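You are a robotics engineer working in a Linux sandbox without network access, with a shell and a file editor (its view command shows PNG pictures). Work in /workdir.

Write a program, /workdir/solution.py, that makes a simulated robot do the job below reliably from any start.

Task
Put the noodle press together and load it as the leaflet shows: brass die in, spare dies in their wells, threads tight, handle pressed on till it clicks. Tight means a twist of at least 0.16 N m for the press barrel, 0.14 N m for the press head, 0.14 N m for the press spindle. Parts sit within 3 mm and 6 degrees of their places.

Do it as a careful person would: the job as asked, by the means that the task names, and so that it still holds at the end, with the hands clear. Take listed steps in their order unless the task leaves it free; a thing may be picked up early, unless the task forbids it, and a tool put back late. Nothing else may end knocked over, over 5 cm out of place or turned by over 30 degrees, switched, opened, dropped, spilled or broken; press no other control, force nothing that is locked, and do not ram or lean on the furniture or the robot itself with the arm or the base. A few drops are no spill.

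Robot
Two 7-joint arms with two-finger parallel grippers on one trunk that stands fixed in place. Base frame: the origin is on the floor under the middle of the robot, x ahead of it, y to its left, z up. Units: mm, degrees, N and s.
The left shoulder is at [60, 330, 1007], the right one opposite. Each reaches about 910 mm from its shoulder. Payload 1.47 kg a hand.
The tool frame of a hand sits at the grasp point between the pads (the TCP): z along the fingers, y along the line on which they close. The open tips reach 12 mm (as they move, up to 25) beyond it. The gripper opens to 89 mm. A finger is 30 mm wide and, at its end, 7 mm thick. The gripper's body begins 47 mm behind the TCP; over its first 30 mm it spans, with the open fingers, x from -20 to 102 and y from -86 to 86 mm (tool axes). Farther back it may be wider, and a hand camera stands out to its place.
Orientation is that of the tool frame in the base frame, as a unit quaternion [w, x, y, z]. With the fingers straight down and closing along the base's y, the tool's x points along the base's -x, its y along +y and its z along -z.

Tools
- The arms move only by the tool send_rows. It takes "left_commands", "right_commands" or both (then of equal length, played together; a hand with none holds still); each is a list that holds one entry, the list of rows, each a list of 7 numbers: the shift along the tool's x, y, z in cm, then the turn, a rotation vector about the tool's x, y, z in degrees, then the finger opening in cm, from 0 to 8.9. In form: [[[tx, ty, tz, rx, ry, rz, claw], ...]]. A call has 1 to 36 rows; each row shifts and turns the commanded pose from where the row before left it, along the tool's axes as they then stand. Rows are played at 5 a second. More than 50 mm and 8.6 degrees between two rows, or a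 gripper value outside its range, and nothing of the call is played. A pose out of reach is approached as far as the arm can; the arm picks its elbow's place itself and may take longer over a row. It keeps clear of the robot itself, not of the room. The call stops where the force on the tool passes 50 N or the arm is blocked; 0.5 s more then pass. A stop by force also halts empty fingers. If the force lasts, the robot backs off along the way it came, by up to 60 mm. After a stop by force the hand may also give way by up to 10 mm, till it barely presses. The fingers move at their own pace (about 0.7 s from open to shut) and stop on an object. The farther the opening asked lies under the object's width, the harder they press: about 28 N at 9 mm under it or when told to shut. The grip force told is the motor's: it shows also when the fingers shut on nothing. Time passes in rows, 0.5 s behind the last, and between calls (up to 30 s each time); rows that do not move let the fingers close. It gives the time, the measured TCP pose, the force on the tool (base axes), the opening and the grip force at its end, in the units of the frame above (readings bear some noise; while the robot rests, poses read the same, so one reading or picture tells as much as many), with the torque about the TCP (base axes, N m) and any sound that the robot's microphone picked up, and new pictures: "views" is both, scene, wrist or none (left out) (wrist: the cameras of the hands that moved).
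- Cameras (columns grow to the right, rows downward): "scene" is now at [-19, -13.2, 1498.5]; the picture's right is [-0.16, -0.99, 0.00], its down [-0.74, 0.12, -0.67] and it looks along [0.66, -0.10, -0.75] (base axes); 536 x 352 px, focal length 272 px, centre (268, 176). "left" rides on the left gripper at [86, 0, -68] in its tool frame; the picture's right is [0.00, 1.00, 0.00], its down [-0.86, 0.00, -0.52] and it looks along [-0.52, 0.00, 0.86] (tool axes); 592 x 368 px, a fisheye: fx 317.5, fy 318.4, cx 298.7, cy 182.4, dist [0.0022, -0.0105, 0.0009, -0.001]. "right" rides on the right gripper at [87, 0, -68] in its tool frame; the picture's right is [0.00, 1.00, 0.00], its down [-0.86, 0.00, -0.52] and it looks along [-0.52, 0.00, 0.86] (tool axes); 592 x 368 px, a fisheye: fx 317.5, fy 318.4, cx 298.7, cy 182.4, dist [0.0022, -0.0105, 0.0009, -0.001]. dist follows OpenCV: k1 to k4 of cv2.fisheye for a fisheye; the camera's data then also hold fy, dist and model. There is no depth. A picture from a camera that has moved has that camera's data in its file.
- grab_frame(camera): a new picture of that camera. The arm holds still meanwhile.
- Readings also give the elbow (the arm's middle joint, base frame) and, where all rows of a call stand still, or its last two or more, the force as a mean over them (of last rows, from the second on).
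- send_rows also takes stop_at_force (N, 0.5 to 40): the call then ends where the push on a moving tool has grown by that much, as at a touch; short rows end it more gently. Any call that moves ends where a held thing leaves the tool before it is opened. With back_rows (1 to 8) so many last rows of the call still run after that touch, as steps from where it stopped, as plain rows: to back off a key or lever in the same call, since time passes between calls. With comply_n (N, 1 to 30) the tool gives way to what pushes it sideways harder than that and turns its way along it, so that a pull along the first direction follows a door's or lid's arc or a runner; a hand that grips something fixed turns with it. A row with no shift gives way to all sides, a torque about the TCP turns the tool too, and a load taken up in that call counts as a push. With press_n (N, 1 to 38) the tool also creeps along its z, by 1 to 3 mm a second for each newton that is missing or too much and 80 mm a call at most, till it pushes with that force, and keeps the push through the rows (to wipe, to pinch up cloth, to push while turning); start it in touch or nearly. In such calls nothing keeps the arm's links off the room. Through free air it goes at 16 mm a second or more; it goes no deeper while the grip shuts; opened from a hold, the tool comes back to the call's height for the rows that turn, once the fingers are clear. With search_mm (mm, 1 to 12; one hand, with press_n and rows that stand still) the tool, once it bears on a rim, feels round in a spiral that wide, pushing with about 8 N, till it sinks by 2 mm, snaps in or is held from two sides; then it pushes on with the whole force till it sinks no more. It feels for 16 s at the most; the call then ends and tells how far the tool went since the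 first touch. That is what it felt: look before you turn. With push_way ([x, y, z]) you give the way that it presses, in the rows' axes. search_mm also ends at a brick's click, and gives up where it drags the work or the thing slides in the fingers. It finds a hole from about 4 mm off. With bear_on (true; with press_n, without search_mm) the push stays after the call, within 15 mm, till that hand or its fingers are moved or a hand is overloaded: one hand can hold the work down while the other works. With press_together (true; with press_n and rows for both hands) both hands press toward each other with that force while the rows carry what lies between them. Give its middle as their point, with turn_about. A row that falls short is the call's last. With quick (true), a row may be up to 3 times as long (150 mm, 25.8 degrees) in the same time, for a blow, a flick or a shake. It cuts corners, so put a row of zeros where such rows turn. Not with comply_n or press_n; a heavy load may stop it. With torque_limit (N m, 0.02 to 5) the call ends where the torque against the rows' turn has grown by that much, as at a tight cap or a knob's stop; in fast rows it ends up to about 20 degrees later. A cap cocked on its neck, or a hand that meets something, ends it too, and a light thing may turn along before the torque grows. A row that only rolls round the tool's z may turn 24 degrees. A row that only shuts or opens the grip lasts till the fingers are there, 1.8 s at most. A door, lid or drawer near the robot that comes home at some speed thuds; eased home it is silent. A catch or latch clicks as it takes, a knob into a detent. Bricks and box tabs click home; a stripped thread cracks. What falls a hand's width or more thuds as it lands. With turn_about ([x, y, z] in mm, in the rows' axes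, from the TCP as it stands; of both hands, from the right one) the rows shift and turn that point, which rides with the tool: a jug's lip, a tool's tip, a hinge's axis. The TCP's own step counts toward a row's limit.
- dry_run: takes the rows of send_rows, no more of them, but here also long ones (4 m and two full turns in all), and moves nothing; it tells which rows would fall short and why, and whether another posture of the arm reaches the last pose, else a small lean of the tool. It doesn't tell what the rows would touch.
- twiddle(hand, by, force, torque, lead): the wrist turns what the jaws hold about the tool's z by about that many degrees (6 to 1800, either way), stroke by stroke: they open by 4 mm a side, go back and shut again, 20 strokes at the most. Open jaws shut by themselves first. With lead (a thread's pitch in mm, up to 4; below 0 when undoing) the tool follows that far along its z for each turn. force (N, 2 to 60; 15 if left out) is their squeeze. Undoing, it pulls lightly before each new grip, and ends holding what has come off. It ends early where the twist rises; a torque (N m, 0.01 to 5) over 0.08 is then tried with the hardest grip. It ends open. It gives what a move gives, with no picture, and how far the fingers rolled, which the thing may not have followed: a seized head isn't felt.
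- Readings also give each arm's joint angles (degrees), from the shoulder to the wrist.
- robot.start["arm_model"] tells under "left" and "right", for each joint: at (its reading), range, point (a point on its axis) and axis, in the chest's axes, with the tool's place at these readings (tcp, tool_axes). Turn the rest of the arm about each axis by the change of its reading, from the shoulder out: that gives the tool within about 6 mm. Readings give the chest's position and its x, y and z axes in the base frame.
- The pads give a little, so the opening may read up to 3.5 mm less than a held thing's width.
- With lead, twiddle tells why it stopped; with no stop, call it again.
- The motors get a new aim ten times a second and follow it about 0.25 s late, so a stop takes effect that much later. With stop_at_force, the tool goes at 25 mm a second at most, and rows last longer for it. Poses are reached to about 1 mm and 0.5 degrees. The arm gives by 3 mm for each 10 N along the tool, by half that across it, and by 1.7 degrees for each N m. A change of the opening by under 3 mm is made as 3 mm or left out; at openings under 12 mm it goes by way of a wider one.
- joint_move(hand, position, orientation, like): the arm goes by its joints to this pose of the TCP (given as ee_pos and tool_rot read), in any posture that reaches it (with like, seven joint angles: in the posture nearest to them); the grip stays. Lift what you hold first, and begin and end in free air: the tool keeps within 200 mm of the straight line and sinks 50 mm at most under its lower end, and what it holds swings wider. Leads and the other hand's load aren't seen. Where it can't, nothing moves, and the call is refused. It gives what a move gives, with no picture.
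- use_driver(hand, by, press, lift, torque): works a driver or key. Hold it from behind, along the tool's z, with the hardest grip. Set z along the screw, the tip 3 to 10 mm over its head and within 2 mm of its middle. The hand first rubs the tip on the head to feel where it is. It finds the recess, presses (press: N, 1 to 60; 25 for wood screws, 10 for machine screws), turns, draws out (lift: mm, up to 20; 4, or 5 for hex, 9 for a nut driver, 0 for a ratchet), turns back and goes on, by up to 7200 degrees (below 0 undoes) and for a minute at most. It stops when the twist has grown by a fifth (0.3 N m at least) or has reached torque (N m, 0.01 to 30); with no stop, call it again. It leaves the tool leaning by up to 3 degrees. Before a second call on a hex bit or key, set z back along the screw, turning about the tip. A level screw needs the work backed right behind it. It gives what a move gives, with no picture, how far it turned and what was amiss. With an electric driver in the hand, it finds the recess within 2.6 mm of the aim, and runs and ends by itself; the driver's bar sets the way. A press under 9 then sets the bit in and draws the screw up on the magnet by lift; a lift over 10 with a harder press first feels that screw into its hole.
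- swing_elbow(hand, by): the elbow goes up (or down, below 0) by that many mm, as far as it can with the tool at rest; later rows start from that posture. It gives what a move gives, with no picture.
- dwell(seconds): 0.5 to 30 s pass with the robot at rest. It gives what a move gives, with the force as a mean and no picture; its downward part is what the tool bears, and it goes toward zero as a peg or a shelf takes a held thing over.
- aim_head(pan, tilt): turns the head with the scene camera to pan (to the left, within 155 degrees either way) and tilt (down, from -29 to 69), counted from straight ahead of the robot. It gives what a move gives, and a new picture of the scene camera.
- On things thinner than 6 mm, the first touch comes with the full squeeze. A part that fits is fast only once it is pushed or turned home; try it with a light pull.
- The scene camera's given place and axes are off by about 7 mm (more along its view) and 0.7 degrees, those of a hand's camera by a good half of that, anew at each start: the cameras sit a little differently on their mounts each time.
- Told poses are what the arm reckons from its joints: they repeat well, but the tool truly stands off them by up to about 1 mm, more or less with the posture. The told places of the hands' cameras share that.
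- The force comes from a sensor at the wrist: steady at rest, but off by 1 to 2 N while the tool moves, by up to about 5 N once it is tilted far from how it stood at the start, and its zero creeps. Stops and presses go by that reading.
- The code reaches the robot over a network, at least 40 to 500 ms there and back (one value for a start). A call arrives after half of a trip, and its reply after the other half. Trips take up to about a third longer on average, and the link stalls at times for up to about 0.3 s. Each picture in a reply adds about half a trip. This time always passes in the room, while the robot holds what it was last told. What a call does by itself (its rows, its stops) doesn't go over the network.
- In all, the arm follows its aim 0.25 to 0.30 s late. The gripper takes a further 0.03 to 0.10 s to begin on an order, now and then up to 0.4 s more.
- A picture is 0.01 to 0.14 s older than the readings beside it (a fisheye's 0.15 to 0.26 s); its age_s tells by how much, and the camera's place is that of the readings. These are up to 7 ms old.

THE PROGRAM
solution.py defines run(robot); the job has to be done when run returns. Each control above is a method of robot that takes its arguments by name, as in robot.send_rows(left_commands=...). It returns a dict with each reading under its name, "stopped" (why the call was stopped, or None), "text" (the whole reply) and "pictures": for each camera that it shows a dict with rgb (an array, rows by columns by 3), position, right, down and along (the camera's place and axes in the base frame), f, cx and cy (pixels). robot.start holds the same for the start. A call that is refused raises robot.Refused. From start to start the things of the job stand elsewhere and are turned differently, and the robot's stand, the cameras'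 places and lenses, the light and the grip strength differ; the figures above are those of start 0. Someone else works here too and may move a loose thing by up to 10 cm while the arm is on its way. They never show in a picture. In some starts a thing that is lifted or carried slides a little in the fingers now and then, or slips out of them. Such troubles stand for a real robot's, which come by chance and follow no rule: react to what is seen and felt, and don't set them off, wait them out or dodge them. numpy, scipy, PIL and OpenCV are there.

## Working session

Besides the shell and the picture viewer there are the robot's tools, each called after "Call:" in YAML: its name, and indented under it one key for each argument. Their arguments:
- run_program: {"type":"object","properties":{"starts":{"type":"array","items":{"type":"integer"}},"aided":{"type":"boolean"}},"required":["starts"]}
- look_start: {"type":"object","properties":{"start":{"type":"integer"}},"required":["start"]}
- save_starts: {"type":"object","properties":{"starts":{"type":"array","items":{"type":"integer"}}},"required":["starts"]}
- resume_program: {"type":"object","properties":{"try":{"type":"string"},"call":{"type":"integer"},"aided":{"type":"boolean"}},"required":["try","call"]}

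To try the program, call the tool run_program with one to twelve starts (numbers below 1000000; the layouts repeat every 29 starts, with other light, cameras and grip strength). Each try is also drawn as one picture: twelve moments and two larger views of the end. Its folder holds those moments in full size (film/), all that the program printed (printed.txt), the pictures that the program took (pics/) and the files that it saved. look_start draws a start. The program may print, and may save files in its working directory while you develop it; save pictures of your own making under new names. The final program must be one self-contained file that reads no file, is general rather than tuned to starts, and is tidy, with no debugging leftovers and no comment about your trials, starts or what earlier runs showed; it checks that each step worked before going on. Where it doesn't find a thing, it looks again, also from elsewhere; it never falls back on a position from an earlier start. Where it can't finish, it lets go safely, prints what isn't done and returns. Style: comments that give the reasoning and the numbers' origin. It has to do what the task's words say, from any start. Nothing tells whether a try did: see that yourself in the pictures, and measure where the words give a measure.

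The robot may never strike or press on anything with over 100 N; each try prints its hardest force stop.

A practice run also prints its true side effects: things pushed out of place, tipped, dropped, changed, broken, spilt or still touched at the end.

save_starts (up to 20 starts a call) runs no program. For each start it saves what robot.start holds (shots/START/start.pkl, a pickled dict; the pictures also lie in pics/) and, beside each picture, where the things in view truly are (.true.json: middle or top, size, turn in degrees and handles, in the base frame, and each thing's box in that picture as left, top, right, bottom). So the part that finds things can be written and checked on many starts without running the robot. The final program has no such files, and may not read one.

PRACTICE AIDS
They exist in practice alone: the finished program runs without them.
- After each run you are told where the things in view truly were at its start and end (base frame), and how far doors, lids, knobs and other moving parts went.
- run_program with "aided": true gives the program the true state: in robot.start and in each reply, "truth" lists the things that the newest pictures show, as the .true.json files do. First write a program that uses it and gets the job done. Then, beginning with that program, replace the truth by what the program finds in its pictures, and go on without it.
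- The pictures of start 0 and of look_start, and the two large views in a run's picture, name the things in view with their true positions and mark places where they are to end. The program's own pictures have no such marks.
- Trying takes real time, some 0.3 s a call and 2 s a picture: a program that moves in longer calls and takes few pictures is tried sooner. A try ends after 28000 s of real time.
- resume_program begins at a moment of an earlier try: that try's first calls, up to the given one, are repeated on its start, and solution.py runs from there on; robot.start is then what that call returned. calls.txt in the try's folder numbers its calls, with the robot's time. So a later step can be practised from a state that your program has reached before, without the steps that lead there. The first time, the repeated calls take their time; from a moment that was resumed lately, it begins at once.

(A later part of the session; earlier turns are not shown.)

```bash
cd /workdir; ls; wc -l new/* dev/devlog.py; cat build.sh; cat new/a_head.py
```

```text
__pycache__
build.sh
dev
new
pics
runs
shots
solution.py
src
src_old1
src_old2
start0
  354 new/a_head.py
  177 new/b_arm.py
  284 new/c_view.py
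  207 new/d_eyes.py
  139 new/e_plan.py
  422 new/f_job.py
  118 dev/devlog.py
 1701 total
#!/bin/bash
# usage: build.sh dev|final [extra files]
cd /workdir
mode=$1; shift
cat new/a_head.py new/c_view.py new/d_eyes.py new/b_arm.py new/e_plan.py new/f_job.py > solution.py
if [ $mode = dev ]; then cat dev/devlog.py "$@" >> solution.py; fi
python3 -m py_compile solution.py; wc -l solution.py
"""Assemble and load the noodle press in the order of its leaflet.

1 stand, 2 brass die, 3 barrel, 4 dough, 5 piston, 6 head, 7 spindle, 8 handle,
9 spare dies (seen from the label: black in the left well, silver in the right).

Every place is measured by laying a model of the thing over the edges in the hand cameras'
pictures; the cameras are first calibrated on the fingers and the stand.  Units are mm,
degrees, N and N m.  Heights count from the table top.
"""
from itertools import product
from typing import NamedTuple

import cv2
import numpy as np
from scipy.sparse import coo_matrix
from scipy.sparse.csgraph import dijkstra
from scipy.spatial.transform import Rotation

UP = np.array([0.0, 0.0, 1.0])


class Trouble(Exception):
    """A step did not go as it should; it may be tried again."""


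# ---------------------------------------------------------------- geometry

def unit(angle):
    return np.array([np.cos(np.radians(angle)), np.sin(np.radians(angle)), 0.0])


def bearing(v):
    return np.degrees(np.arctan2(v[..., 1], v[..., 0]))


def wrap(angle, period=360):
    return (angle + period / 2) % period - period / 2


def turned(rotvec):
    return Rotation.from_rotvec(rotvec, degrees=True).as_matrix()


def rotvec(matrix):
    return Rotation.from_matrix(matrix).as_rotvec(degrees=True)


def lattice(*axes):
    """All combinations of these values, one to a row."""
    return np.stack(np.meshgrid(*axes, indexing="ij"), -1).reshape(-1, len(axes))


def spaced(first, last, step):
    """From `first` (left out) to `last` in even steps of at most `step`."""
    return np.linspace(first, last, int(np.ceil(abs(last - first) / step - 1e-6)) + 1)[1:]


def tool(heading, lean):
    """Tool axes with a level closing line: the camera's side points to `heading`, and the
    fingertips are swung from straight down toward that side by `lean`."""
    ahead, c, s = unit(heading), np.cos(np.radians(lean)), np.sin(np.radians(lean))
    return np.column_stack([c * ahead + s * UP, unit(heading - 90), s * ahead - c * UP])


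def tip(gap):
    """How far the fingertips reach beyond the TCP; they swing on parallel links."""
    return np.interp(gap, [0, 22, 36, 46, 56, 70, 89], [24.7, 25, 24.5, 23.6, 22, 18.7, 12.3])


class Pose(NamedTuple):
    """Where a tool is."""
    p: np.ndarray
    heading: float
    lean: float

    @property
    def axes(self):
        return tool(self.heading, self.lean)

    def moved(self, shift):
        return self._replace(p=self.p + shift)

    def toward(self, other, share):
        return Pose(*(a + (b - a) * share for a, b in zip(self, other)))


class Spot(NamedTuple):
    """Where a thing is: the middle of its foot, and its own axes as columns."""
    foot: np.ndarray
    axes: np.ndarray

    @classmethod
    def at(cls, foot, way=0.0, tilt=0.0):
        """Its x points to `way`, and its top is tipped toward there by `tilt`."""
        return cls(np.asarray(foot, float), turned(way * UP) @ turned((0, tilt, 0)))

    @property
    def way(self):
        return bearing(self.axes[:, 1]) - 90

    @property
    def tilt(self):
        return np.degrees(np.arccos(np.clip(self.axes[2, 2], -1, 1)))

    def place(self, points):
        return self.foot + np.asarray(points) @ self.axes.T

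    def local(self, points):
        return (points - self.foot) @ self.axes

    def moved(self, shift):
        return self._replace(foot=self.foot + shift)

    def tubes(self, shape):
        tubes = shape.tubes.copy()
        tubes[:, :6] = self.place(tubes[:, :6].reshape(-1, 3)).reshape(-1, 6)
        return tubes


def tube(outer, low, high, inner=0.0, x=0.0, y=0.0):
    """An upright tube as a row of: one end, the other end, outer and inner radius."""
    return [x, y, low, x, y, high, outer, inner]


def extent(tubes, way):
    """How far these tubes reach along a direction."""
    axis = tubes[:, 3:6] - tubes[:, :3]
    across = np.linalg.norm(np.cross(axis, way), axis=1) / np.linalg.norm(axis, axis=1)
    return (np.maximum(tubes[:, :3] @ way, tubes[:, 3:6] @ way) + tubes[:, 6] * across).max()


# ---------------------------------------------------------------- the press and its parts

class Part(NamedTuple):
    name: str
    height: float
    width: float        # between the pads
    band: tuple         # the heights between which it has that width
    low: float          # at the press no finger may reach below this height over its foot
    rim: float          # height of the opening that its foot enters
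    rest: float         # height of its foot when the hand has put it in
    home: float         # height of its foot in the finished press
    lies: tuple         # the tilts at which it can lie when it has fallen
    pitch: float = 0    # of its right-hand thread
    tight: float = 0    # twist that the task asks for


# In the leaflet's order.  `low` keeps the fingers off the rim that the part enters, off the
# head's disc and off the spindle's holder.  Dough and piston slide the last way by themselves.
PARTS = {row[0]: Part(*row) for row in [
    ("brass die", 18, 46, (0, 18), 6, 60, 55, 52, (90,)),
    ("barrel", 90, 54, (11, 90), 52, 60, 58, 52, (94,), 3, 0.16),
    ("dough", 44, 43, (0, 44), 24, 142, 121, 70, (90,)),
    ("piston", 24, 46, (0, 24), 11, 142, 133, 114, (90,)),
    ("head", 32, 34, (14, 32), 15.5, 142, 139, 133, (90, 130, 180), 3, 0.14),
    ("spindle", 76, 22, (49, 64), 40, 166, 158, 138, (84,), 4, 0.14),
    ("handle", 20, 26, (0, 20), 3, 214, 203, 202, ()),
    ("black die", 18, 46, (0, 18), 6, 15, 13, 13, (90,)),
    ("silver die", 18, 46, (0, 18), 6, 15, 13, 13, (90,)),
]}
# In the stand's own axes: x away from the label's side, y to the left.
WELLS = {"black die": (-11.8, 69.9), "silver die": (-11.8, -69.9)}
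PLATE = (61.6, 101.5, 10.8)     # half depth, half length, height
LABEL = (-51.0, 7.0, 38.3)      # middle, half depth, half length
LEAFLET = (210.0, 265.0, 20.0)  # half width, height, and how far its front leans back


class Shape(NamedTuple):
    tubes: np.ndarray
    plate: bool = False

    @property
    def middle(self):
        return (self.tubes[:, 2].min() + self.tubes[:, 5].max()) / 2 * UP


# The edges as the cameras see them; chamfers take up to 2 mm off the true sizes.
SHAPES = {name: Shape(np.array(tubes, float), name == "stand") for name, tubes in {
    "stand": [tube(39.3, 45, 51.3, 18.5), tube(26.9, 51.3, 59.5, 24.1),
              *(tube(25.6, 13.6, 14.1, 0, *well) for well in WELLS.values())],
    "holder": [tube(20.5, 0, 3.4), tube(14.3, 3.4, 17, 6)],
    "brass die": [tube(22.2, 0, 17.3)],
    "silver die": [tube(22.2, 0, 17.3)],
    "black die": [tube(22.7, 0, 16.1)],
    "barrel": [tube(32, 0, 10.4, 28), tube(26.3, 10.4, 88.5, 23.8)],
    "dough": [tube(20.8, 0, 42)],
    "piston": [tube(22.6, 0, 22)],
    "head": [tube(30.8, 0, 12.5), tube(15.7, 12.5, 30.6), tube(8.8, 30.6, 31, 6.4)],
    "spindle": [tube(5.5, 0, 49), tube(10.6, 49, 62.9), tube(4.4, 62.9, 74.2)],
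    "handle": [tube(12.5, 0, 19), *([s * 18.8, 0, 10, s * 54.3, 0, 10, 9.4, 0] for s in (-1, 1))],
}.items()}

# How a thing looks from above: the share of its edges that shows clearly, and its brightness,
# greenness and blueness as logarithms against the table's wood.
LOOKS = {
    "holder": (0.65, -0.73, -0.17, -0.17),
    "brass die": (0.75, -0.47, -0.04, -0.33),
    "silver die": (0.75, 0.28, 0.16, 0.47),
    "black die": (0.86, -0.68, 0.16, 0.46),
    "barrel": (0.63, -0.38, 0.03, 0.10),
    "dough": (0.65, 0.17, 0.11, 0.28),
    "piston": (0.87, -0.28, -0.70, -0.51),
    "head": (0.75, -0.70, 0.64, 0.71),
    "spindle": (0.40, -0.36, 0.07, 0.24),
    "handle": (0.55, -0.41, -0.16, -0.20),
}


def resting(name, under, way, tilt):
    """The spot of a thing that rests with its middle over the point `under`."""
    spot = Spot.at(np.zeros(3), way, tilt)
    rise = extent(spot.tubes(SHAPES[name]), -UP) + 0.8 * (tilt > 0)     # for the chamfers
    return spot.moved(under - spot.place(SHAPES[name].middle) * (1, 1, 0) + rise * UP)


class Hold(NamedTuple):
    """How a part sits in the hand: it is upright when the tool leans by `lean`, the middle of
    its foot is at `foot` in tool axes, and its x is turned by `skew` from the heading."""
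    part: Part
    lean: float
    foot: np.ndarray
    skew: float = 0.0

    @classmethod
    def planned(cls, part, lean, tilt=0.0):
        """The hold in which the pads cover most of the part's band, or None.  The fingertips stay
        above `low`, and off the table while the part lies tilted; the part stays off the palm."""
        end, up, down = tip(part.width), tool(0, lean)[2], -tool(0, lean - tilt)[2]
        tubes = Spot(np.zeros(3), tool(0, lean).T).tubes(SHAPES[part.name])
        feet = lattice(np.arange(-30, 30.1, 0.5), [0], end + np.arange(-35, 15, 0.5)) - np.mean(part.band) * up
        x, _, z = (feet[:, None] + np.linspace(*part.band, 15)[:, None] * up).T
        cover = np.sqrt(np.clip(np.min([15 - np.abs(x), end - z, z - end + 35], axis=0), 0, 15)).mean(0)
        corners = np.array([(-15, 0, end), (15, 0, end)])
        cover *= (corners @ up).min() - feet @ up >= part.low
        cover *= (corners @ down).max() + 1.5 <= feet @ down + extent(tubes, down)
        cover *= extent(tubes, -UP) - feet[:, 2] < 42
        enough = cover.max() * np.ptp(part.band) > 10       # as 6 mm of it, 3 mm inside the pad
        return cls(part, lean, feet[cover.argmax()]) if enough else None

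    def pose(self, foot, heading, tilt=0.0):
        """The tool's pose that has the foot at `foot` and the top tipped toward the heading."""
        return Pose(foot - tool(heading, self.lean - tilt) @ self.foot, heading, self.lean - tilt)

    def spot(self, hand):
        """The part's spot, from the tool's."""
        return Spot(hand.place(self.foot), hand.axes @ tool(0, self.lean).T @ turned(self.skew * UP))

    def measured(self, hand, spot):
        """The hold that has the part at `spot`; the jaws centre it between them."""
        axes = hand.axes.T @ spot.axes
        lean = self.lean + wrap(np.degrees(np.arctan2(axes[0, 2], -axes[2, 2])) - self.lean)
        skew = bearing(tool(0, lean) @ axes[:, 0]) if self.part.name == "handle" else 0.0
        return Hold(self.part, lean, hand.local(spot.foot) * (1, 0, 1), wrap(skew, 180))

    def balls(self):
        """The part as balls (x, y, z, radius) in tool axes."""
        spot, balls = self.spot(Spot(np.zeros(3), np.eye(3))), []
        for row in spot.tubes(SHAPES[self.part.name]):
            a, b, radius = row[:3], row[3:6], min(row[6], 8)
            ring = np.array([unit(angle)[:2] for angle in range(0, 360, 60)]) @ np.linalg.svd([b - a])[2][1:]
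            inset = (b - a) * min(radius / np.linalg.norm(b - a), 0.5)
            balls += [[*(end + (row[6] - radius) * out), radius + 1]
                      for end in (a + inset, b - inset) for out in (ring if row[6] > 11 else ring[:1] * 0)]
        return np.array(balls)


def hand_balls(gap):
    """The hand as balls (x, y, z, radius) in tool axes: fingers, links, body, camera, wrist."""
    half, end = gap / 2, tip(gap)
    side = [(x, half + r, end - back, r) for x in (-11.5, 0, 11.5)
            for back, r in ((3.5, 3.5), (14, 6), (26, 6), (38, 7))]
    side += [(0, half + 18, end - 55, 15), (0, max(half + 32, 46), -54, 16)]
    side += [(0, 26, z, r) for z, r in ((-76, 30), (-105, 34), (-130, 37))]
    side += [(-45, 10, -92, 14), (-45, 10, -112, 14), (0, 14, -172, 40)]
    middle = [(93, 0, -82, 21), (60, 0, -110, 14), (0, 0, -205, 48), (0, 0, -255, 70)]
    return np.array(side + [(x, -y, z, r) for x, y, z, r in side] + middle, float)


class Bench:
    """What is known of the table: the things on it, and how far the press has grown."""

    def __init__(self):
        self.table = 735.0      # only a first guess; the calibration measures it
        self.stand = None
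        self.leaflet = None     # the middle of its lower front edge, with x pointing behind it
        self.loose = {}         # the spots of what lies about
        self.fitted = {}        # the spots of the parts that are in, in the stand's axes

    def point(self, x, y, height=0.0):
        return np.array([x, y, self.table + height])

    def level(self, table):
        shift = (table - self.table) * UP
        self.table, self.stand = table, self.stand.moved(shift)
        self.loose = {name: spot.moved(shift) for name, spot in self.loose.items()}

    def target(self, name, height):
        return self.stand.place((*WELLS.get(name, (0, 0)), height))

    def fit(self, name, height, way=0.0):
        self.fitted[name] = Spot.at((*WELLS.get(name, (0, 0)), height), way - self.stand.way)
        self.loose.pop(name, None)

    def press(self):
        """The stand with all that is screwed to it."""
        return Shape(np.vstack([SHAPES["stand"].tubes] + [
            spot.tubes(SHAPES[name]) for name, spot in self.fitted.items() if PARTS[name].pitch]), True)

    def tubes(self, *skip):
        """All that is round, but for the things named."""
        tubes = [np.zeros((0, 8))]
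        tubes += [spot.tubes(SHAPES[name]) for name, spot in self.loose.items() if name not in skip]
        if self.stand is not None:
            tubes += [self.stand.tubes(Shape(spot.tubes(SHAPES[name])))
                      for name, spot in self.fitted.items() if not PARTS[name].pitch and name not in skip]
            if "stand" not in skip:
                tubes.append(self.stand.tubes(self.press()))
        return np.vstack(tubes)

    def floor(self, point):
        """The height of what a thing at this point lies on."""
        on_plate = (np.abs(self.stand.local(point))[:2] < PLATE[:2]).all()
        return self.table + on_plate * (PLATE[2] + 1)

    def room(self, points, *skip):
        """The distance from each point to the nearest thing on the table, up to 110 mm."""
        room = np.full(len(points), 110.0)
        tubes = self.tubes(*skip)
        if self.stand is not None:
            tubes = np.vstack([tubes, self.stand.tubes(Shape(np.array([tube(40, 0, 45)])))])    # its legs
            beyond = np.abs(self.stand.local(points)) - PLATE - UP
            room = np.minimum(room, np.linalg.norm(np.maximum(beyond, 0), axis=1) + np.minimum(beyond.max(1), 0))
        middles, halves = (tubes[:, :3] + tubes[:, 3:6]) / 2, (tubes[:, 3:6] - tubes[:, :3]) / 2
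        for middle, half, radius in zip(middles, halves, tubes[:, 6]):
            length, offset = np.linalg.norm(half), points - middle
            square = np.einsum("ij,ij->i", offset, offset)
            near = np.flatnonzero(square < (room + length + radius + 2) ** 2)
            along = offset[near] @ half / length
            beside, over = np.sqrt(np.abs(square[near] - along ** 2)) - radius - 0.5, np.abs(along) - length - 1
            gap = np.where(np.minimum(beside, over) > 0, np.hypot(beside, over), np.maximum(beside, over))
            room[near] = np.minimum(room[near], gap)
        if self.leaflet is not None:
            (x, y, z), (half, height, slope) = self.leaflet.local(points).T, LEAFLET
            front = z * np.sin(np.radians(slope)) - x * np.cos(np.radians(slope))
            room = np.minimum(room, np.max([front, np.abs(y) - half - 10, z - height], axis=0))
        return room

    def clearance(self, pose, balls, *skip):
        """The least distance from these balls to the things, for each place in `pose`.  The table
        counts only for the hand's bulk: fingers and load are meant to come down to it."""
        centres = np.atleast_2d(pose.p)[:, None] + balls[:, :3] @ pose.axes.T
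        room = self.room(centres.reshape(-1, 3), *skip).reshape(centres.shape[:2])
        room = np.where(balls[:, 3] > 10, np.minimum(room, centres[..., 2] - self.table), room)
        return (room - balls[:, 3]).min(1)
```

```bash
cd /workdir; cat new/f_job.py
```

```text
# ---------------------------------------------------------------- the job

class Job:
    TRIES = 8       # for each step; a fallen part can take three of them to get back on its feet
    # Where to try a part when it lands on its opening's rim: rings of about its clearance.
    PROBES = [0 * UP] + [radius * unit(angle) for radius, step in ((1.3, 90), (2.6, 45))
                         for angle in range(0, 360, step)]

    def __init__(self, robot):
        self.robot = robot
        self.bench = Bench()
        self.arms = [Arm(robot, "left"), Arm(robot, "right")]
        self.eyes = Eyes(self.bench)
        self.planner = Planner(self.bench, self.arms)
        self.busy = None        # the arm that is over the work; the other one is parked
        self.surveys = 0
        self.tables = {}        # the table's height as each camera has measured it
        self.twists = {}        # the greatest that each thread has borne

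    # ---- moving about ----

    def home(self, arm):
        return Pose(self.bench.point(540, arm.sign * 420, 240), 0.0, 20.0)

    def park(self, arm):
        self.travel(arm, self.home(arm))
        if np.abs(arm.read("joint angles")[[2, 4]]).max() > 40:     # the elbow has wandered
            arm.unwind(self.home(arm))

    def travel(self, arm, goal, gap=None):
        if self.busy not in (None, arm):
            self.park(self.busy)
        self.busy = arm
        arm.go(*route(self.bench, arm, goal, arm.gap if gap is None else gap), gap=gap)

    def backed(self, arm, pose, distance):
        """The pose, drawn back along the fingers by as much of this as there is reach and room."""
        poses = pose.moved(-np.linspace(distance, 0, 10)[:, None] * pose.axes[:, 2])
        good = arm.reaches(poses) & (self.bench.clearance(poses, hand_balls(70)) > 10)
        return pose._replace(p=poses.p[good.argmax()]) if good.any() else pose

    # ---- looking ----

    def survey(self):
        """Both cameras look over their halves of the table, each time from somewhat elsewhere."""
        ahead, aside = ((0, 0), (-40, 50), (0, -40))[self.surveys % 3]
        self.surveys += 1
        views = []
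        for arm in sorted(self.arms, key=lambda arm: arm is not self.busy):
            own = []
            for y, lean in ((50, 50), (160, 36), (270, 50), (380, 36))[::1 if arm is self.busy else -1]:
                place = self.bench.point(600 + ahead, arm.sign * (y + aside) - 50, 280)
                self.travel(arm, Pose(place, 0.0, lean), gap=60)
                own.append(arm.look())
            if arm.mount is None:
                arm.mount = self.eyes.seat(own)
            views += own
        self.eyes.survey(views)

    def calibrate(self, arm):
        """Views of the stand from several sides and heights, with it in the middle and at the
        sides of the picture, fix the camera's true mount and the table's height."""
        views, point = [], self.bench.target("", 10)
        for distance, swing, least, aside in ((270, 0, 25, -150), (270, 0, 25, 150), (240, 60, 25, 0),
                                              (220, 20, 45, 0), (215, 0, 15, 0), (240, -60, 25, 0)):
            for lean in range(least, 62, 5):
                heading = arm.radial(point) + swing
                axes = tool(heading, lean)
                # The stand is kept a little above the picture's middle, off the fingers.
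                pose = Pose(point - axes @ (View.SEAT + distance * np.array([-0.45, 0, 0.89]) + (0, aside, 0)),
                            heading, lean)
                if arm.reaches(pose) and self.bench.clearance(pose, hand_balls(60))[0] > 20:
                    self.travel(arm, pose, gap=60)
                    views.append(arm.look())
                    break
        if len(views) < 3:
            raise Trouble(f"the {arm.side} camera cannot get round the stand")
        arm.mount, self.bench.stand = self.eyes.calibrate(views, arm.mount)
        self.tables[arm.side] = self.bench.stand.foot[2]
        self.bench.stand = self.bench.stand.moved((self.bench.table - self.bench.stand.foot[2]) * UP)
        self.bench.level(np.mean(list(self.tables.values())))

    def get_ready(self):
        if self.bench.stand is None:
            self.survey()
        for arm in self.arms[::-1]:
            if arm.side not in self.tables:
                self.calibrate(arm)

    # ---- picking up and setting down ----

    def pick(self, plan):
        """Returns the plan to go on with: a part that is not quite where it was gets a new one."""
        arm, part, bench = plan.arm, plan.hold.part, self.bench
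        name, rise = part.name, plan.rise()
        # First from high enough to clear the part if it has been moved a little, then from close by.
        for back, span in ((80, 42), (0, 6)):
            self.travel(arm, self.backed(arm, plan.grasp(bench.loose[name]).moved(rise), back), gap=plan.opening)
            spot, likeness = self.eyes.locate(arm.look(), name, span)
            if likeness < self.eyes.SEEN * LOOKS[name][0] / 0.7 or np.linalg.norm(spot.foot - bench.loose[name].foot) > 12:
                raise Trouble(f"the {name} is no longer where it was")
            bench.loose[name] = spot
        pose = plan.grasp(spot)
        arm.go(pose.moved(rise - 8 * UP))
        if arm.move(pose, step=5, stop_at_force=6) and arm.now().p[2] > pose.p[2] + 3:
            raise Trouble(f"the fingers met something on their way down to the {name}")
        if not arm.reply["stopped"]:
            arm.settle(pose)
        else:
            arm.move(arm.now().moved(UP))       # off the table, so that the jaws can close
        # Rigid parts get the full squeeze.  Dough dents from 7 N; 5 mm under its width is 3 N.
        arm.grip(part.width - 5 if name == "dough" else 0)
        self.eyes.fallen.add(name)
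        arm.hold = plan.hold
        if not arm.holds():
            raise Trouble(f"the jaws missed the {name}")
        view = arm.look()
        arm.hold = plan.hold.measured(view.hand, self.eyes.locate(view, name, 4)[0])
        del bench.loose[name]
        arm.sync()
        # The spindle has to be drawn out of its holder, which is 17 mm high.
        arm.go(arm.now().moved((30 if name == "spindle" else 22) * UP), step=10)

    def let_go(self, arm):
        plan = Plan(arm, arm.hold, arm.now(), tilt=arm.hold.lean - arm.now().lean)
        arm.grip(arm.hold.part.width + 12)
        arm.hold = None
        arm.sync()
        arm.go(arm.now().moved(plan.rise()), step=12)

    def set_down(self, arm, pose):
        """Carry the held part to this pose on the table and leave it there."""
        name = arm.hold.part.name
        self.travel(arm, pose.moved(30 * UP))
        arm.hold = self.eyes.slide(arm.look(), arm.hold) if abs(pose.lean - arm.hold.lean) < 5 else arm.hold
        arm.move(pose.moved(-3 * UP), step=2, stop_at_force=3)
        self.let_go(arm)

    def stand_up(self, part):
        """Move a part that cannot be taken to the press as it lies."""
        if part.name == "head" and self.bench.loose["head"].tilt > 1:
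            part = part._replace(width=62, band=(0, 12.5))      # its disc covers the knob
        plan = self.planner.carry(part._replace(low=min(part.low, part.band[0] + 2)), False)
        if plan is None:
            raise Trouble(f"no hand can take the {part.name} where it is")
        self.pick(plan)
        self.set_down(plan.arm, plan.put)
        self.survey()

    def fetch(self, part):
        """Pick a part up and carry it to just over its opening, measuring both on the way."""
        bench, name = self.bench, part.name
        for _ in range(4):
            if name not in bench.loose:
                self.eyes.fallen.add(name)
                raise Trouble(f"the {name} is not to be seen")
            spot = bench.loose[name]
            # A lying part is stood up and taken afresh.  The spindle cannot stand; it goes in as
            # it is taken, provided that it lies free and so at the tilt that is reckoned with.
            free = bench.room(spot.place(np.linspace(0, part.height, 5)[:, None] * UP), name).min() > 18
            plan = self.planner.carry(part, True) if spot.tilt < 1 or name == "spindle" and free else None
            if plan is not None:
                break
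            self.stand_up(part)
        else:
            raise Trouble(f"the {name} cannot be brought to where a hand can use it")
        self.pick(plan)
        arm, heading = plan.arm, plan.put.heading
        # Held back from the opening, and the handle's bar also aside, the part does not hide it.
        aside = 0 if name in WELLS else -45 * unit(heading) + 30 * (name == "handle") * unit(heading - 90)
        self.travel(arm, arm.hold.pose(bench.target(name, part.rim + 25) + aside, heading))
        view = arm.look()
        arm.hold = self.eyes.slide(view, arm.hold)
        self.eyes.refit(view, arm.hold)
        arm.go(arm.hold.pose(bench.target(name, part.rim + 20), heading), step=15)
        return plan

    def foot_height(self, arm):
        return arm.hand().place(arm.hold.foot)[2] - self.bench.table

    def lower(self, plan, offset, height, force=4):
        """Let the part down beside its target by `offset` until it touches or its foot is at
        `height`.  Tells the foot's height."""
        arm, part = plan.arm, plan.hold.part

        def pose(height):
            return arm.hold.pose(self.bench.target(part.name, height) + offset, plan.put.heading)

        if self.foot_height(arm) < part.rim + 4:
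            arm.go(arm.now().moved((part.rim + 5 - self.foot_height(arm)) * UP), step=5)
        arm.go(pose(part.rim + 5), step=10)
        arm.settle(pose(part.rim + 5))
        arm.move(pose(height), step=1.5, stop_at_force=force)
        if not arm.holds():
            raise Trouble(f"the {part.name} slipped out of the hand")
        return self.foot_height(arm)

    def set_in(self, part):
        """Dies, dough and piston are lowered into their openings and let go."""
        bench, name = self.bench, part.name
        if name not in bench.fitted:
            plan = self.fetch(part)
            # A well is too shallow to be told from its rim by feel; the picture has to tell.
            if not any(self.lower(plan, offset, part.rest - 3 * (name in WELLS)) < part.rest + 2.5
                       for offset in self.PROBES):
                raise Trouble(f"the {name} does not go in")
            self.let_go(plan.arm)
            bench.fit(name, part.home)
            self.travel(plan.arm, self.backed(plan.arm, plan.arm.now(), 50))
            view = plan.arm.look()
            self.eyes.refit(view)
            if not self.eyes.seated(view, name):
                del bench.fitted[name]
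                raise Trouble(f"the {name} does not sit in its place")

    # ---- threads ----

    def turn(self, arm, axis, heading, step, pitch=0.0, **options):
        """Turn the hand about the upright line through `axis`, following a thread's pitch."""
        start = arm.aimed()
        poses = [Pose(axis + turned(angle * UP) @ (start.p - axis) + pitch * angle / 360 * UP,
                      start.heading + angle, start.lean) for angle in spaced(0, heading - start.heading, step)]
        return arm.play(poses, **options)

    def tighten(self, plan, axis, zero, name):
        """Go on in steps of 2 degrees until the twist is 1.6 times what is asked, or the hand's
        sweep is used up.  The margin is several times the reading's noise; a step adds 0.07 N m."""
        arm, goal, last = plan.arm, 1.6 * PARTS[name].tight, plan.put.heading - plan.sweep
        while self.twists.get(name, 0) < goal and arm.aimed().heading > last + 1:
            self.turn(arm, axis, arm.aimed().heading - 2, 2, rest=3)
            self.twists[name] = max(self.twists.get(name, 0), arm.twist(axis) - zero)
        return self.twists.get(name, 0) >= goal

    def engage(self, part):
        """Set a part on its thread and give it a first turn; a light pull tells if it has caught."""
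        plan = self.fetch(part)
        arm = plan.arm
        for offset in self.PROBES:
            if self.lower(plan, offset, part.rest - 5) > part.rest + 3.5:
                continue
            arm.move(arm.aimed().moved(-1.5 * UP))
            self.turn(arm, self.bench.target("", 0) + offset, plan.put.heading - plan.sweep, 7, part.pitch,
                      torque_limit=0.13)
            arm.sync()
            before, angle = arm.now(), plan.put.heading - arm.now().heading
            arm.move(before.moved(5 * UP), step=1.5, rest=2)    # the arm gives: about 4 N
            if arm.now().p[2] < before.p[2] + 3:
                arm.move(before)
                self.bench.fit(part.name, part.rest - part.pitch * angle / 360)
                return self.let_go(arm)
        raise Trouble(f"the {part.name}'s thread does not catch")

    def screw_on(self, part):
        """Stroke by stroke, since the tool's own axis cannot be set upright that far out."""
        bench, name = self.bench, part.name
        if name not in bench.fitted:
            self.engage(part)
        plan = self.planner.in_place(part, self.busy)
        arm, first, height = plan.arm, plan.put.heading, bench.fitted[name].foot[2]
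        self.travel(arm, plan.hold.pose(bench.target("", height), first).moved(plan.rise()), gap=part.width + 12)
        self.eyes.refit(arm.look())
        axis, seated = bench.target("", 0), 0
        pose = plan.hold.pose(bench.target("", height), first)
        if arm.move(pose, step=5, stop_at_force=6):
            raise Trouble(f"the fingers met something on their way down to the {name}")
        # The pads may slip, so up to a turn more is allowed for.  On the thin spindle they slip
        # before it is as tight as wanted; the handle finishes that.
        for _ in range(int(((height - part.home) / part.pitch + 1) * 360 / plan.sweep) + 2):
            arm.sync()
            arm.move(plan.hold.pose(bench.target("", height), first), rest=3)
            zero = arm.twist(axis)
            arm.grip(0)
            arm.hold = plan.hold
            if not arm.holds():
                raise Trouble(f"the jaws missed the {name}")
            # A stop takes effect 0.25 s late, so the stroke is slow where the seat may come.
            near = height - part.home < part.pitch * (plan.sweep + 40) / 360
            stopped = self.turn(arm, axis, first - plan.sweep, 3.4 if near else 7, part.pitch, torque_limit=0.13)
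            height = max(height - part.pitch * (first - arm.now().heading) / 360, part.home)
            bench.fit(name, height)
            if stopped and not near:
                print(f"The {name} turns hard {height - part.home:.0f} mm before its seat.")
            tight = (stopped or seated) and near and self.tighten(plan, axis, zero, name)
            seated += height == part.home or bool(stopped and near)
            if tight or name == "spindle" and seated > 1:
                bench.fit(name, part.home)
                return self.let_go(arm)
            arm.grip(part.width + 12)
            arm.hold = None
            arm.sync()
            self.turn(arm, axis, first, 8)
        raise Trouble(f"the {name} does not get tight")

    # ---- the handle ----

    def key(self, plan, offset):
        """Turn the handle on the spindle's top under a light push until it drops onto the square."""
        arm, part, axis = plan.arm, plan.hold.part, self.bench.target("", 0) + offset
        top = self.lower(plan, offset, part.rest - 4, force=3)
        if top > part.rim - 6:
            arm.move(arm.aimed().moved(-3 * UP))
            for heading in spaced(plan.put.heading, plan.put.heading - plan.sweep, 4):
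                self.turn(arm, axis, heading, 4, rest=2)
                if self.foot_height(arm) < top - 2.2:
                    break
            arm.sync()
            arm.move(arm.now().moved((part.rest - 4 - self.foot_height(arm)) * UP), step=1.5, stop_at_force=5)
        return self.foot_height(arm) < part.rim - 7

    def fit_handle(self, part):
        bench = self.bench
        if part.name not in bench.fitted:
            plan = self.fetch(part)
            arm, rounds = plan.arm, 0
            arm.heard.clear()
            zero = arm.twist(arm.hand().place(arm.hold.foot))
            for offset in self.PROBES:
                # Like a ratchet: when the sweep is used up, the handle is lifted and set on anew.
                while rounds < 4 and self.key(plan, offset):
                    rounds += 1
                    if self.tighten(plan, bench.target("", 0) + offset, zero, "spindle") or self.clicked(arm):
                        rounds = 4
                if rounds == 4:
                    break
            else:
                raise Trouble("the handle does not find the spindle's square")
            bench.fit(part.name, part.rest, arm.hold.spot(arm.hand()).way)
            self.let_go(arm)
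        self.click(part)

    @staticmethod
    def clicked(arm):
        return any("snap" in sound or "click" in sound for sound in arm.heard)

    def click(self, part):
        """The pads would slide on the hub, so the shut fingertips push on its top."""
        arm, top = self.busy, self.bench.target("", part.rest + part.height)
        heading = arm.radial(top)
        for lean in range(8, 50, 2):    # leaning, they touch with their low edge
            pose = Pose(top - tool(heading, lean) @ (-14, 0, tip(0)), heading, lean)
            if arm.reaches(pose.moved(15 * UP)):
                break
        self.travel(arm, pose.moved(15 * UP), gap=0)
        arm.grip(0)
        arm.move(pose.moved(-6 * UP), step=1.5, stop_at_force=4)
        # The arm gives about 1 mm for each N.  A catch takes 35 N at most, and the robot stops at 50.
        for _ in range(18):
            if self.clicked(arm) or arm.force()[2] > 42:
                break
            arm.move(arm.aimed().moved(arm.force() * (0.3, 0.3, 0) - 3 * UP), rest=3)
        arm.move(pose.moved(15 * UP), step=10)
        arm.sync()
        if not self.clicked(arm):
            raise Trouble("the handle has not clicked")

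    # ---- trouble ----

    def free_hand(self):
        """Leave what the hand holds where it is safe, and lift the hand off the work."""
        arm = self.busy
        arm.sync()
        if arm.holds() and not arm.move(arm.now().moved(25 * UP), step=4, stop_at_force=5):
            part = arm.hold.part
            if part.name == "spindle" and "holder" in self.bench.loose and abs(arm.hold.lean) < 62:
                holder = self.bench.loose["holder"].foot
                pose = arm.hold.pose(holder, arm.radial(holder))
            else:
                plan = self.planner.on_table(arm, arm.hold, arm.hold.lean - arm.now().lean)[1]
                pose = plan and plan.put
            if pose is not None:
                return self.set_down(arm, pose)
        # It is fast on the press, or gone.
        arm.grip(min(max(arm.read("finger_gap") + 12, arm.gap), 89))
        arm.hold = None
        arm.sync()
        arm.move(arm.now().moved(30 * UP), step=6, stop_at_force=10)
        arm.sync()

    def take_stock(self):
        """Look everything over.  A part that has fallen right into its place may stay there."""
        self.survey()
        for name, spot in list(self.bench.loose.items()):
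            part = PARTS.get(name)
            if part and not part.pitch and name != "handle" and spot.tilt < 1 and np.linalg.norm(
                    spot.foot - self.bench.target(name, part.home)) < 2:
                self.bench.fit(name, part.home)

    def attempt(self, step, *arguments):
        """Whether the step got done; after any trouble the hand is freed and stock is taken."""
        for attempt in range(self.TRIES):
            try:
                if attempt:
                    self.free_hand()
                    self.take_stock()
                step(*arguments)
                return True
            except (Trouble, self.robot.Refused) as trouble:
                print(f"Trouble: {trouble}.")
        return False

    def work(self):
        for arm in self.arms:
            arm.unwind(self.home(arm))
        left = list(PARTS)
        if self.attempt(self.get_ready):
            for name, part in PARTS.items():
                step = self.screw_on if part.pitch else self.fit_handle if name == "handle" else self.set_in
                # Each part of the press needs those before it; the spare dies need none.
                if (name == left[0] or name in WELLS) and self.attempt(step, part):
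                    left.remove(name)
        if self.busy.hold is not None:
            self.attempt(self.free_hand)
        self.attempt(self.park, self.busy)
        left += [f"{name}'s thread" for name, part in PARTS.items()
                 if name not in left and self.twists.get(name, 0) < part.tight]
        print(f"Not done: {', '.join(left)}." if left else "The press is assembled and loaded.")


def run(robot):
    Job(robot).work()
```

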